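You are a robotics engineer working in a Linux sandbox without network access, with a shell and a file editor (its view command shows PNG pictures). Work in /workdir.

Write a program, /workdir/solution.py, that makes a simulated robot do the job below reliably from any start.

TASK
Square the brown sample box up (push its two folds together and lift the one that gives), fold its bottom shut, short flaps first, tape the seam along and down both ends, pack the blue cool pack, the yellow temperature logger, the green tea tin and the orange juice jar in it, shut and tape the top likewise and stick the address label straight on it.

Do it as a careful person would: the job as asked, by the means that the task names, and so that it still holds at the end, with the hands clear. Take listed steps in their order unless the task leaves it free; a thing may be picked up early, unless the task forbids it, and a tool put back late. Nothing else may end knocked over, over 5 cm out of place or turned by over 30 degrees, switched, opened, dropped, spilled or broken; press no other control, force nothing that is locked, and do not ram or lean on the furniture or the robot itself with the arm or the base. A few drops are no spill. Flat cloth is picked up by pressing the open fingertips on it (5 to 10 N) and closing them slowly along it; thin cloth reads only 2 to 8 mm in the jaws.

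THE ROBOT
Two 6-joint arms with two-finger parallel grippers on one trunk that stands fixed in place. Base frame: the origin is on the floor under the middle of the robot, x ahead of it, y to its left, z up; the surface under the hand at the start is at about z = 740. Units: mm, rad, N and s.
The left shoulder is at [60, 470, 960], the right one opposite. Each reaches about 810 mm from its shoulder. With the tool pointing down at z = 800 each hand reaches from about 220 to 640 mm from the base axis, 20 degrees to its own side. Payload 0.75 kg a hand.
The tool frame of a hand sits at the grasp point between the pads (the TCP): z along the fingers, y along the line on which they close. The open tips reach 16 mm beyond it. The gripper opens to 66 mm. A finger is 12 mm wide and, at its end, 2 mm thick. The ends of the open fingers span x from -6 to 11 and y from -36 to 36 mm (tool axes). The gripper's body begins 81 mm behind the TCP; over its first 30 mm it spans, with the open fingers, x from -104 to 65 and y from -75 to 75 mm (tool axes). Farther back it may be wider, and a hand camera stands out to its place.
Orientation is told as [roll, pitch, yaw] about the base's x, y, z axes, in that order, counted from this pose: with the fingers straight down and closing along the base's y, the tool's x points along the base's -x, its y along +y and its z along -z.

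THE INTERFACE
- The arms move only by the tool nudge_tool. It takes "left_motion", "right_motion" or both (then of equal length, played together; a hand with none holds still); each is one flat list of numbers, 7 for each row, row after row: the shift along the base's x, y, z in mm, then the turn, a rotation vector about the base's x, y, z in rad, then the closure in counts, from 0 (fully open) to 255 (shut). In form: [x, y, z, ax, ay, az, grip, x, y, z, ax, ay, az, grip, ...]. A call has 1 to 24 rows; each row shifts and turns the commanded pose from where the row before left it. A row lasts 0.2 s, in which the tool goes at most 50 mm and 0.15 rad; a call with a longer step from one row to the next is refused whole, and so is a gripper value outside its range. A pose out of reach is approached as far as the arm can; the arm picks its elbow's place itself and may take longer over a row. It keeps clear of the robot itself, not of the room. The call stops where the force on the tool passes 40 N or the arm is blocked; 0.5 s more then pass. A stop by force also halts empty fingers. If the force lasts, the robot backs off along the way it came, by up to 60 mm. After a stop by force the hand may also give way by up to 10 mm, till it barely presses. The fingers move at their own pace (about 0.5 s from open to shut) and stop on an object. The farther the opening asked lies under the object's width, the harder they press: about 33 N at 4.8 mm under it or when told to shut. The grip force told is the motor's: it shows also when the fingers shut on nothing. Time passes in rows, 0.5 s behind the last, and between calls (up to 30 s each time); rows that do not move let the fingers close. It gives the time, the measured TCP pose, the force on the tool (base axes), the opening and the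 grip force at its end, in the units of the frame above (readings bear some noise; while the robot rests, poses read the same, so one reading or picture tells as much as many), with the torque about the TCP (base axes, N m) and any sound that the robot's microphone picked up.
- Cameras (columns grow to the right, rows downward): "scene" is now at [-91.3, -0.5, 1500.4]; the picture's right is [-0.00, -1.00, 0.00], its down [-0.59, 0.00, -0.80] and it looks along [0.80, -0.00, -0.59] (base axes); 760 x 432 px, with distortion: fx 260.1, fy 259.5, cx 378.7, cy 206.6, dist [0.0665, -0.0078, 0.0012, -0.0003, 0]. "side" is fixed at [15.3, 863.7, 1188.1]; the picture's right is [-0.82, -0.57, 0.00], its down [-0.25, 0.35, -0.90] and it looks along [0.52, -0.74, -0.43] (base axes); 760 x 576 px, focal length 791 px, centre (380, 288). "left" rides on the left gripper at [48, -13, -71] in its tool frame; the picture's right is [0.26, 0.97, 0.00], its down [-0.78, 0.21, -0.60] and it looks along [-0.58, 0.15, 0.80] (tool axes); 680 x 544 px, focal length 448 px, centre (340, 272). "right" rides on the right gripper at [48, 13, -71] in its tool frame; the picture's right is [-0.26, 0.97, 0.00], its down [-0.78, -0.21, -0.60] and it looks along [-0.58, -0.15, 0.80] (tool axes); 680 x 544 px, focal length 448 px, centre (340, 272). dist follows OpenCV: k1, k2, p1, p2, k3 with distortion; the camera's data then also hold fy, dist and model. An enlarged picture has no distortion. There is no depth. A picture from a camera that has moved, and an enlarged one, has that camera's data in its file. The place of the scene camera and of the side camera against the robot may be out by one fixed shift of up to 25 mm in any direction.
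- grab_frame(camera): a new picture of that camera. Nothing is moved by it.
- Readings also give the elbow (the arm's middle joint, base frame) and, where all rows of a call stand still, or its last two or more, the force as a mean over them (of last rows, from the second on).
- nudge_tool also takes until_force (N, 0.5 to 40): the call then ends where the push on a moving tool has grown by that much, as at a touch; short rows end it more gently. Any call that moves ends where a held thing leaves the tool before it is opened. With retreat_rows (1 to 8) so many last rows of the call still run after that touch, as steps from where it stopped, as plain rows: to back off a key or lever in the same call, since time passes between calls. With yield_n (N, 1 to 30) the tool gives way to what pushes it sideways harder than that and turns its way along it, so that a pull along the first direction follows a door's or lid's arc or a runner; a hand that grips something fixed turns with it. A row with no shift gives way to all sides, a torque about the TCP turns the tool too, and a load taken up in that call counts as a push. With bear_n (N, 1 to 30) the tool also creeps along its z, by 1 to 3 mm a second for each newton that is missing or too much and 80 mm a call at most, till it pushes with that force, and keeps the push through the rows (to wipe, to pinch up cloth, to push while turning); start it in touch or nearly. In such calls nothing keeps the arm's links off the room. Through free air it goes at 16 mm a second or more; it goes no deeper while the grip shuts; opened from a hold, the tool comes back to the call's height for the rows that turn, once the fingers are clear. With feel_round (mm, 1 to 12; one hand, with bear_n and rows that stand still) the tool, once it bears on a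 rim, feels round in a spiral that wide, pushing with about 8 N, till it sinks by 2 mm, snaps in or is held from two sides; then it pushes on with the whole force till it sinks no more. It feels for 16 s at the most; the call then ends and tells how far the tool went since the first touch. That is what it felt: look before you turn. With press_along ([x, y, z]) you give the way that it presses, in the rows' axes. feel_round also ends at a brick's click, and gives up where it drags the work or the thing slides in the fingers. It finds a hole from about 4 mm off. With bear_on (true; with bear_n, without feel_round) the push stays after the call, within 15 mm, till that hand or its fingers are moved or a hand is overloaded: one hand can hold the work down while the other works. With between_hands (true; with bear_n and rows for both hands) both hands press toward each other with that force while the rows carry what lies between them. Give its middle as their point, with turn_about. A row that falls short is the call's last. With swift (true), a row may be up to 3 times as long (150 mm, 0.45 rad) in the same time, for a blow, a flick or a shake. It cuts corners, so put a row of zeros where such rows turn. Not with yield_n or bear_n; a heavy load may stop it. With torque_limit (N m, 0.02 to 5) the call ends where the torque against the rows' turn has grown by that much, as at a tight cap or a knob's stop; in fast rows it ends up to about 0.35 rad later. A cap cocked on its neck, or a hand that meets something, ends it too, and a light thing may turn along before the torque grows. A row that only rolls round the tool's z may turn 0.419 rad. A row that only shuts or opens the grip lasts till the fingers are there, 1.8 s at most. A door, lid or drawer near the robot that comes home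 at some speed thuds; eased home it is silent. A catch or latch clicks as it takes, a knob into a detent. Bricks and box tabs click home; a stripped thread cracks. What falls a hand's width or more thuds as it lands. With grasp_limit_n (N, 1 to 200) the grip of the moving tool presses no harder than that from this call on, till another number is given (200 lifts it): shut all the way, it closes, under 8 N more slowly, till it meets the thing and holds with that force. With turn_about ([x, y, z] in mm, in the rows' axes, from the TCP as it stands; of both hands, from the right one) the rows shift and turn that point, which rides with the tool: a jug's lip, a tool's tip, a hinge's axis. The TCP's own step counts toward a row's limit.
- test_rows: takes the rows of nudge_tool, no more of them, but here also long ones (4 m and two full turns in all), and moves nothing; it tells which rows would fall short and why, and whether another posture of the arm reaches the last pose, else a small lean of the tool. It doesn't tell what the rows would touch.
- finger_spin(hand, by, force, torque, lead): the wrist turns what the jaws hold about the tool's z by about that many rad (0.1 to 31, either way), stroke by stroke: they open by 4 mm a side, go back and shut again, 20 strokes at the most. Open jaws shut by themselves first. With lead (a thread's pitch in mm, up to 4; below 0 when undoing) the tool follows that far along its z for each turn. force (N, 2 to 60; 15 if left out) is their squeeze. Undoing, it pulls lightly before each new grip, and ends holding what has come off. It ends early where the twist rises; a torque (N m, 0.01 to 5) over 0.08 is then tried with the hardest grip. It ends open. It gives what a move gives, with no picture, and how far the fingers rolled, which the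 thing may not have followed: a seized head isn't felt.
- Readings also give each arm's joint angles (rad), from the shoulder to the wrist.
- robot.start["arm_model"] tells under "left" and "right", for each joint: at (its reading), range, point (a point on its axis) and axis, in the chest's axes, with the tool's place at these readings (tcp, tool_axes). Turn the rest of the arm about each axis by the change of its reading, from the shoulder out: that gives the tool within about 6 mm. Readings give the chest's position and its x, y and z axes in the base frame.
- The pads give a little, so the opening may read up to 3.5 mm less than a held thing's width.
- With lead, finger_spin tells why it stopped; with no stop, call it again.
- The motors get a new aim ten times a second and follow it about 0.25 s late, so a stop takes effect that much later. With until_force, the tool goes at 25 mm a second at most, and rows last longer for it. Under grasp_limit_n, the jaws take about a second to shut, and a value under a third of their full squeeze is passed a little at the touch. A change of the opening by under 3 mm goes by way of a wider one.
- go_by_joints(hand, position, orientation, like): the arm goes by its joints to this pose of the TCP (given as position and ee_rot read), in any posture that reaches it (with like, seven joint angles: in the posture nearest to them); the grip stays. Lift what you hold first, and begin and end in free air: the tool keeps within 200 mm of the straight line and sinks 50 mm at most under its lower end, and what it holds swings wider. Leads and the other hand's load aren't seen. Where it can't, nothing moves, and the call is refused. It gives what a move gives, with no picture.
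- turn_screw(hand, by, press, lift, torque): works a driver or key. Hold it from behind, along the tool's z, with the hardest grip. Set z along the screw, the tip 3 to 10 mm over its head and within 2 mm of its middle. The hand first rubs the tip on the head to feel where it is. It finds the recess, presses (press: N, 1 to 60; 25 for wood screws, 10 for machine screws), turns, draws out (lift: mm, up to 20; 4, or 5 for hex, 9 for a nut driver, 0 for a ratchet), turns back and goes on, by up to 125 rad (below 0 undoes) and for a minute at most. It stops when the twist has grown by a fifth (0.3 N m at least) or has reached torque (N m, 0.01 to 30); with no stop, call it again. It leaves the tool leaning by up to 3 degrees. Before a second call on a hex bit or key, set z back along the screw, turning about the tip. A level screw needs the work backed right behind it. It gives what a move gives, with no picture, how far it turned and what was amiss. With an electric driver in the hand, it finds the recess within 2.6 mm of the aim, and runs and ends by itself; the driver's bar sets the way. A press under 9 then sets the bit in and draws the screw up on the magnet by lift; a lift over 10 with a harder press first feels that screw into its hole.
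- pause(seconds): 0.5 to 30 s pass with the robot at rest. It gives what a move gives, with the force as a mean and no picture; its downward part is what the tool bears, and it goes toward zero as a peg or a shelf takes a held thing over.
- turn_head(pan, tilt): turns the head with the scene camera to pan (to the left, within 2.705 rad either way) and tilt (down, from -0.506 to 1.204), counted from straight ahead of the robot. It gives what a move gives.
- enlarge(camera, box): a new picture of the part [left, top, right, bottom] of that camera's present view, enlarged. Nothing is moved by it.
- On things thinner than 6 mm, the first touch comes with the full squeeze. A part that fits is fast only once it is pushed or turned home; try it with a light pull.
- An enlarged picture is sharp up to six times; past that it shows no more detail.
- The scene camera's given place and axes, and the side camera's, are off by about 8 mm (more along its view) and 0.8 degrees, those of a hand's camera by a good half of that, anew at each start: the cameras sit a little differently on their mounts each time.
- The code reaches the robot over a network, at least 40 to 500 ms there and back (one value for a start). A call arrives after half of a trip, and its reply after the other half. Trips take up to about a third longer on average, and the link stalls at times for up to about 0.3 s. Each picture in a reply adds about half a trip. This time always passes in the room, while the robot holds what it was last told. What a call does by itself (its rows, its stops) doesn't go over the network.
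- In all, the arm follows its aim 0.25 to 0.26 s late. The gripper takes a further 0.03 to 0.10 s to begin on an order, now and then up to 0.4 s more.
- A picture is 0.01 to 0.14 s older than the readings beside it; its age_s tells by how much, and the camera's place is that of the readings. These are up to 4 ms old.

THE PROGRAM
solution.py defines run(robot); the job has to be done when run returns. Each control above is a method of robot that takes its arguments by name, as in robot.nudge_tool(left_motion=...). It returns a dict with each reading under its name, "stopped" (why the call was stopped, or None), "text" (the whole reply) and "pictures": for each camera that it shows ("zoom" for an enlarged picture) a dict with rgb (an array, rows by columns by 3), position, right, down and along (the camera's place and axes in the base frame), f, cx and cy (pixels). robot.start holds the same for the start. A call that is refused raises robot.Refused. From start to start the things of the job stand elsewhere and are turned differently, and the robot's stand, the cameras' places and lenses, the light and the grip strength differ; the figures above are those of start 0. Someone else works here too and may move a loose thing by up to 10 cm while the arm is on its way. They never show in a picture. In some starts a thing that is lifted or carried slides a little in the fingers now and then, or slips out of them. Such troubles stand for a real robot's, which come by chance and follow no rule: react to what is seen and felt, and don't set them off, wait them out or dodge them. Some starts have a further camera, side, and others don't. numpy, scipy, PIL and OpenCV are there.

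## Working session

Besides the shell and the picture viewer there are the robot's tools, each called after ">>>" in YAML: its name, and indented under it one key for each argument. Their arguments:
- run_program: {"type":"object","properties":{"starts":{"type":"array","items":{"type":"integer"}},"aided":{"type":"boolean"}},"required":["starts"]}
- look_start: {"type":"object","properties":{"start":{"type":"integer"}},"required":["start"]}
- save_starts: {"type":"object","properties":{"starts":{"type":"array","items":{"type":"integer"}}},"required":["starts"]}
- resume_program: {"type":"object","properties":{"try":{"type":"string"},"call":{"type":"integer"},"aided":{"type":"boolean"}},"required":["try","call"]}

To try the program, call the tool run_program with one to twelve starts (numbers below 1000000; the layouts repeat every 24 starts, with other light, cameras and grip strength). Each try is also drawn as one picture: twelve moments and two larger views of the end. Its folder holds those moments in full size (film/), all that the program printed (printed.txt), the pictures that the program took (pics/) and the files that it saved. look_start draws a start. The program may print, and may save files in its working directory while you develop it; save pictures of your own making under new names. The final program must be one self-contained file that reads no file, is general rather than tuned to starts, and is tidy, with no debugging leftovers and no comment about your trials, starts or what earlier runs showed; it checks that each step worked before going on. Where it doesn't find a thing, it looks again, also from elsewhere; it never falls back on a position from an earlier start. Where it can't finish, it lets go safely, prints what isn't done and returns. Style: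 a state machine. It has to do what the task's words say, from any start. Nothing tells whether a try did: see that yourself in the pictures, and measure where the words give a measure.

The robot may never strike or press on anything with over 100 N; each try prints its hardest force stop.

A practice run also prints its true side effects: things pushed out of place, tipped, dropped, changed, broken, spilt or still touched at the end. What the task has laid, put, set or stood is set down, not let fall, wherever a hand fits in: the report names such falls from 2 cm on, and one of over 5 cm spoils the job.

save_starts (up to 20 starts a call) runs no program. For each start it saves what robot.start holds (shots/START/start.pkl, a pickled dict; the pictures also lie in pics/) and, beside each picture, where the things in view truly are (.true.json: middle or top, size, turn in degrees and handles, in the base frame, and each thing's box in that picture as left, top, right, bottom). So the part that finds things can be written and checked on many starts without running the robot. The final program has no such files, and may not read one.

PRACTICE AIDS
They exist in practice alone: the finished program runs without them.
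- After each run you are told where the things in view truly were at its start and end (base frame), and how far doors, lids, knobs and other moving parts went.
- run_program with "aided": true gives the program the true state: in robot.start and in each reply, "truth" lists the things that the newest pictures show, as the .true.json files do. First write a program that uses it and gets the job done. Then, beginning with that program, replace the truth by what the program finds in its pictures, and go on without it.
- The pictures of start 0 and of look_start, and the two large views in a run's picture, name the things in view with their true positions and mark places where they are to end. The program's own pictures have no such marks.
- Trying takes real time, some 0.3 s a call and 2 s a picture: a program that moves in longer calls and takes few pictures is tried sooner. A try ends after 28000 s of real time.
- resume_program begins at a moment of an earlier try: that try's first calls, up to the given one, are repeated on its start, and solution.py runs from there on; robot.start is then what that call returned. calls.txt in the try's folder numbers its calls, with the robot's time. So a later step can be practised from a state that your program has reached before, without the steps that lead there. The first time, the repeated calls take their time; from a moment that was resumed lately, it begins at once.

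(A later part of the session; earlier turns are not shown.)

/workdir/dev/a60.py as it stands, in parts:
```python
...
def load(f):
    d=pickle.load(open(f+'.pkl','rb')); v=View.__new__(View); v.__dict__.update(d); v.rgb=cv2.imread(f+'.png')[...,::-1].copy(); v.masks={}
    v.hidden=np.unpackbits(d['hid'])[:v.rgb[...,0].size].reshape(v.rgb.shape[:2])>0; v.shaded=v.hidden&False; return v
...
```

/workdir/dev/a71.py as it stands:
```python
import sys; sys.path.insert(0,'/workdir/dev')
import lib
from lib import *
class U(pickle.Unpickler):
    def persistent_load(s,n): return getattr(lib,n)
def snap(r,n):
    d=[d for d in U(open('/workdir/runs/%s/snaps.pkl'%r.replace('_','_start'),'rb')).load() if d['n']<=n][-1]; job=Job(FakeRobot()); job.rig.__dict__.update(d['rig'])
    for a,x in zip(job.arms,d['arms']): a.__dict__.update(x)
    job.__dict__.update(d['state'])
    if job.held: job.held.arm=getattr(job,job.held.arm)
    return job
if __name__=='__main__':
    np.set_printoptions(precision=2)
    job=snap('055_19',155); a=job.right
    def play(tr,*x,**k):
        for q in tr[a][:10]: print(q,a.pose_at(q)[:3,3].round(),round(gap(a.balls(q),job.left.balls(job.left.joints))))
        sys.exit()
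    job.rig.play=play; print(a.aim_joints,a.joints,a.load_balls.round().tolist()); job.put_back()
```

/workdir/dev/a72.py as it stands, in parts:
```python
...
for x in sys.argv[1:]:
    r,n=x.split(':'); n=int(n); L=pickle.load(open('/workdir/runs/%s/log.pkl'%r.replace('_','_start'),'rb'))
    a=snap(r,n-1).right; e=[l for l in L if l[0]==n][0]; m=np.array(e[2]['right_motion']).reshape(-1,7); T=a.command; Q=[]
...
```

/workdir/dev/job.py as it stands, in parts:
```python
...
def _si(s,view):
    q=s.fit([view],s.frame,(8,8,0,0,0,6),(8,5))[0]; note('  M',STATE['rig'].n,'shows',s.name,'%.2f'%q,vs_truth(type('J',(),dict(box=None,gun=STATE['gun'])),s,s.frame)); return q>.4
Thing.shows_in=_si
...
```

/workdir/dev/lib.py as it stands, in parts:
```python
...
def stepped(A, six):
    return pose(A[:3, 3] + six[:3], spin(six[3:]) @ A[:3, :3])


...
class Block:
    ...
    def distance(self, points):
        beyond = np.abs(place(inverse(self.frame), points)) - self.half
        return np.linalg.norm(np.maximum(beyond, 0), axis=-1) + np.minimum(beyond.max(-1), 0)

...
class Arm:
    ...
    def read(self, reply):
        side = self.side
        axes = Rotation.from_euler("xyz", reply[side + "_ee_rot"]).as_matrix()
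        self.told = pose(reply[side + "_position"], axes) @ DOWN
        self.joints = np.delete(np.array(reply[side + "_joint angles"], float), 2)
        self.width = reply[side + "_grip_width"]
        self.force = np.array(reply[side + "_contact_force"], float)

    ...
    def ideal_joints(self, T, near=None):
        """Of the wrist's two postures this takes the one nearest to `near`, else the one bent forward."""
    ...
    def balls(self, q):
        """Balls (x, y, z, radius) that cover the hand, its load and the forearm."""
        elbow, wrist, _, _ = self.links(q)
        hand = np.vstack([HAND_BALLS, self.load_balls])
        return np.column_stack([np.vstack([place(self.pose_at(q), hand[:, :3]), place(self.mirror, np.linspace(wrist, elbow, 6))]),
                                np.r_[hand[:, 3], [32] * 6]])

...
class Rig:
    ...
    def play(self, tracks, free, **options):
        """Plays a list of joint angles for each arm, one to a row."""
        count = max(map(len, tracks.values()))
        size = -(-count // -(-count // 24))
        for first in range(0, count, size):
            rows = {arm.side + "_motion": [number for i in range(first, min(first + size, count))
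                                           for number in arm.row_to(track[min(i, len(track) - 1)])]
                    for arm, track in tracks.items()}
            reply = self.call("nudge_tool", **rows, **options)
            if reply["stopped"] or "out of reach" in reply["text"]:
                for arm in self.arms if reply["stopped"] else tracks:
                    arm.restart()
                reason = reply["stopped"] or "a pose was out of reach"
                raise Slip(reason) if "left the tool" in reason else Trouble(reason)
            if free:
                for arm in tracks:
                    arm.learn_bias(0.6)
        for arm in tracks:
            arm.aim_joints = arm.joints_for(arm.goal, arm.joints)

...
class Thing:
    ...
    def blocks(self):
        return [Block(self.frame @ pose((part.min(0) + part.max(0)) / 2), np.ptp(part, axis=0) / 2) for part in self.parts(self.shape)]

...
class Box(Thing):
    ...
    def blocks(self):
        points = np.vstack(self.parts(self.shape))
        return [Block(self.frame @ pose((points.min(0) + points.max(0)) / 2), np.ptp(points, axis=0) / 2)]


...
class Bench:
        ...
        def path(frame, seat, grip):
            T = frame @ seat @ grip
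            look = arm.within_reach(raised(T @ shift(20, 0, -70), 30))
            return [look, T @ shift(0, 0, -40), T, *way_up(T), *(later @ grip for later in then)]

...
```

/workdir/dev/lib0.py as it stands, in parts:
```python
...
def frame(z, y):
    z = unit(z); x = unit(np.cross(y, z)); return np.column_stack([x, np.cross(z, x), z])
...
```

View /workdir/v/m.png

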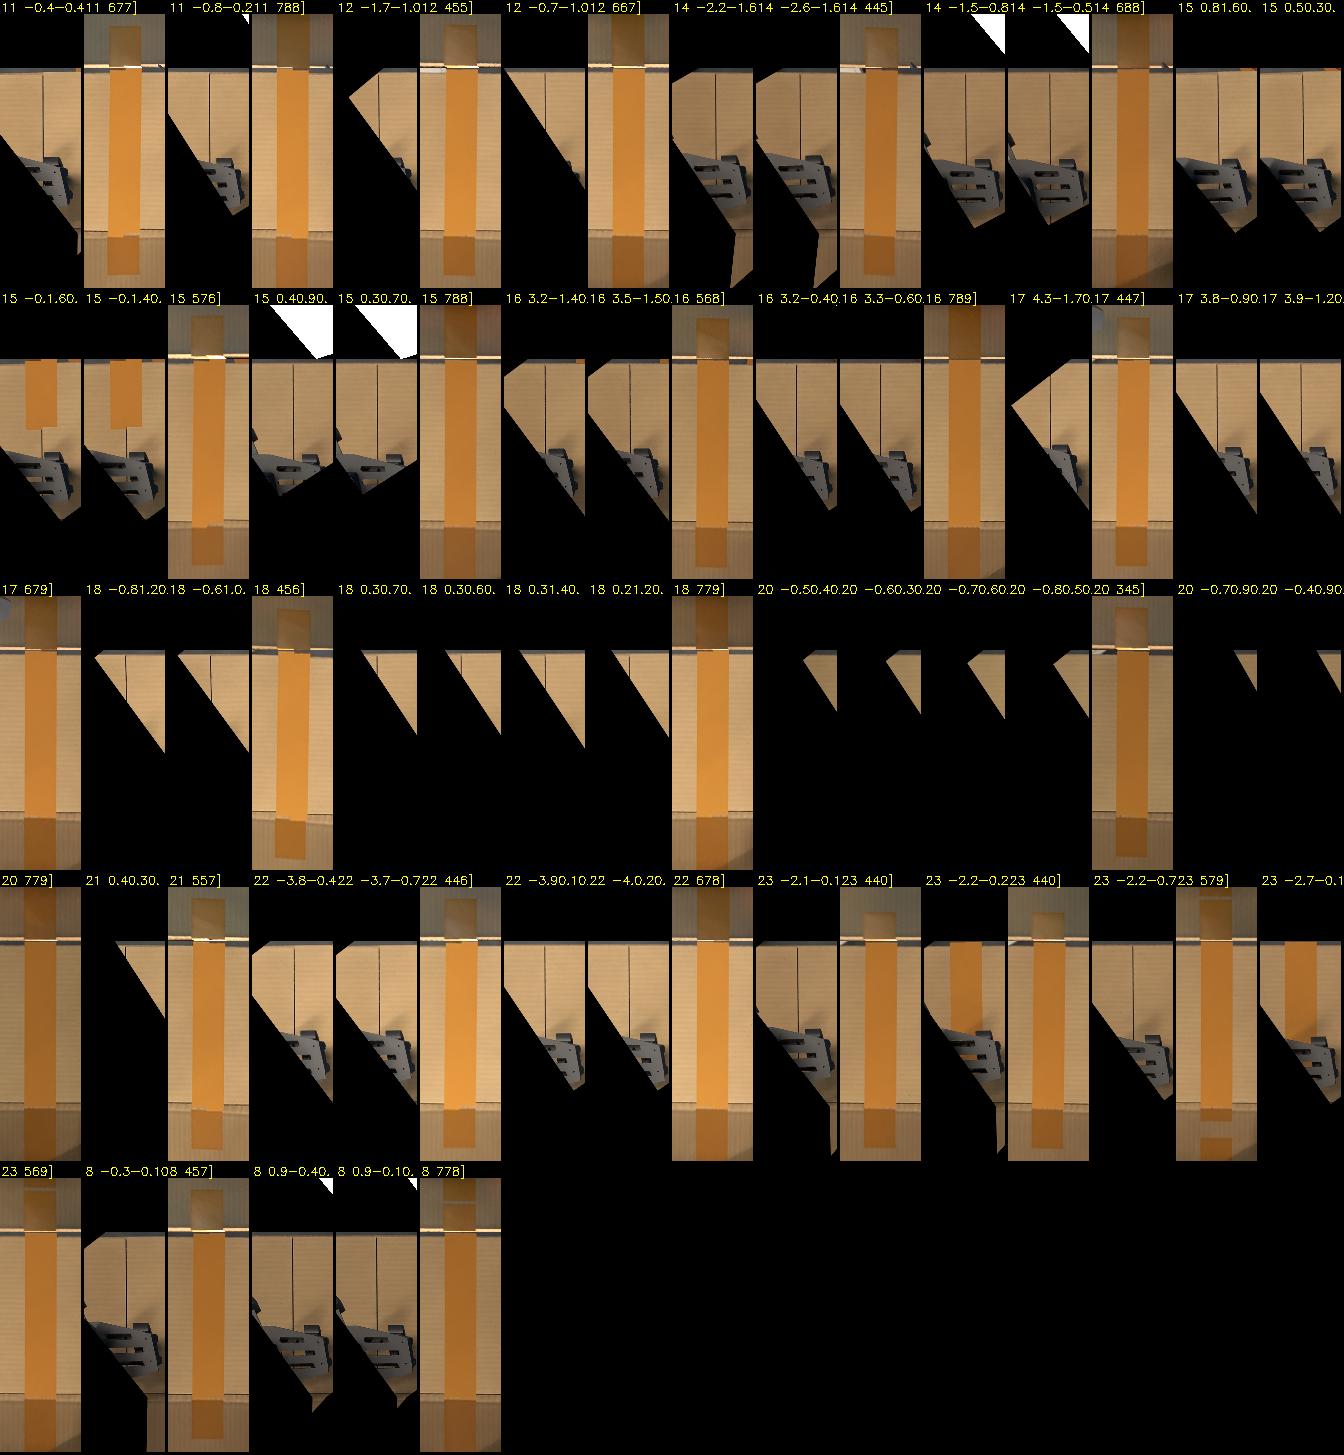

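```bash
cd /workdir && sed -i "s/'shows',s.name,/'shows',s.name.replace('tape','the'),/" dev/job.py; cat > dev/a90.py <<'E'
import sys; sys.path.insert(0,'/workdir/dev')
from a71 import *
r,side,a,b=sys.argv[1],sys.argv[2],int(sys.argv[3]),int(sys.argv[4])
job=snap(r,a-1); arm=getattr(job,side); T=arm.command; q=arm.aim_joints; B=job.box.blocks()[0]
print('q',q,'box',job.box.frame[:2,3],job.box.shape)
for n,name,k,rep,pics in pickle.load(open('/workdir/runs/'+r.replace('_','_start')+'/log.pkl','rb')):
    if a<=n<=b:
        print(n,name,rep['time_s'],rep['text'][:160].split('\n')[0] if rep['stopped'] or 'reach' in rep['text'] else '',np.delete(rep[side+'_joint angles'],2))
        if name=='nudge_tool':
            for i,row in enumerate(np.reshape(k[side+'_motion'],(-1,7))):
                T=stepped(T,row[:6]); q=arm.ideal_joints(T,q); bl=arm.balls(q); d=B.distance(bl[:,:3])-bl[:,3]
                if i%2==0: print('  ',T[:3,3],q,'clear %.0f ball %d'%(d.min(),d.argmin()))
E
python3 dev/a90.py 065_21 left 344 346
```

```text
q [ 0.7  0.6  1.8 -0.4  1.   2.3] box [379.4  10.1] [ 90.8 -34.8 -34.8  -0.3   1.2]
344 nudge_tool 759.3  [ 0.7  0.4  1.7 -0.4  1.2  2.1]
   [401.2 255.  801. ] [ 0.7  0.5  1.8 -0.4  1.   2.2] clear 30 ball 12
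   [402.5 253.6 833.8] [ 0.7  0.5  1.8 -0.4  1.1  2.2] clear 29 ball 12
   [401.5 254.3 865.3] [ 0.7  0.4  1.7 -0.4  1.2  2.1] clear 30 ball 12
   [400.5 255.  896.8] [ 0.7  0.3  1.7 -0.4  1.3  2.1] clear 37 ball 12
345 nudge_tool 764.7  [ 0.8  0.4  1.3 -0.   1.5 -0.3]
   [417.5 253.7 930.1] [ 0.7  0.3  1.7 -0.4  1.3  2.1] clear 60 ball 12
   [431.2 253.8 964.1] [ 0.7  0.2  1.6 -0.4  1.3  2.2] clear 90 ball 4
   [427.2 247.  950.8] [ 0.7  0.3  1.6 -0.4  1.3  2. ] clear 75 ball 12
   [423.4 235.2 953.2] [ 0.7  0.3  1.6 -0.4  1.3  1.7] clear 64 ball 9
   [419.6 224.1 957.3] [ 0.7  0.3  1.5 -0.3  1.3  1.5] clear 51 ball 9
   [415.5 212.9 961.7] [ 0.7  0.3  1.5 -0.3  1.4  1.2] clear 43 ball 9
   [411.  201.8 966.3] [ 0.8  0.3  1.5 -0.2  1.4  0.9] clear 40 ball 9
   [406.2 190.7 971.1] [ 0.8  0.3  1.4 -0.2  1.4  0.7] clear 36 ball 8
   [401.1 179.7 976.2] [ 0.8  0.3  1.4 -0.1  1.5  0.4] clear 36 ball 8
   [395.7 169.  981.6] [ 0.8  0.4  1.3 -0.1  1.5  0.1] clear 39 ball 8
   [390.  158.4 987.2] [ 0.8  0.4  1.3 -0.1  1.5 -0.1] clear 44 ball 8
346 nudge_tool 769.9  [ 0.8  0.6  1.   0.3  1.8 -2.3]
   [386.5 149.  994.6] [ 0.8  0.4  1.2 -0.   1.6 -0.4] clear 53 ball 8
   [ 380.3  139.  1000.8] [ 0.8  0.4  1.2  0.   1.6 -0.7] clear 60 ball 0
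   [ 373.8  129.4 1007.2] [ 0.8  0.4  1.2  0.1  1.6 -0.9] clear 63 ball 0
   [ 367.2  120.3 1013.7] [ 0.8  0.4  1.1  0.1  1.6 -1.2] clear 68 ball 0
   [ 360.4  111.6 1020.5] [ 0.8  0.4  1.1  0.2  1.7 -1.4] clear 74 ball 0
   [ 353.5  103.3 1027.5] [ 0.8  0.4  1.1  0.2  1.7 -1.7] clear 82 ball 0
   [ 346.4   95.6 1034.7] [ 0.8  0.5  1.   0.2  1.7 -1.9] clear 90 ball 0
   [ 339.2   88.4 1042. ] [ 0.8  0.5  1.   0.3  1.8 -2.2] clear 95 ball 8
   [ 335.5   85.  1045.7] [ 0.8  0.5  1.   0.3  1.8 -2.3] clear 98 ball 8
   [ 324.9   82.1 1010. ] [ 0.8  0.5  1.   0.3  1.8 -2.3] clear 63 ball 8
   [314.2  79.4 978.4] [ 0.8  0.6  1.   0.4  1.8 -2.3] clear 32 ball 8
```

```bash
cd /workdir && wc src/*.py && ls runs | tail -15
```

```text
   134    418   3254 src/10_geometry.py
   398   2470  20669 src/20_arm.py
   164    902   7852 src/30_vision.py
   144   1032   7461 src/40_calibrate.py
   308   2181  16918 src/50_things.py
   126    951   6113 src/55_paths.py
   859   4923  44231 src/60_job.py
  2133  12877 106498 total
062_start10
063_start10
064_start13
065_start11
065_start12
065_start14
065_start15
065_start16
065_start17
065_start18
065_start20
065_start21
065_start22
065_start23
065_start8
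```

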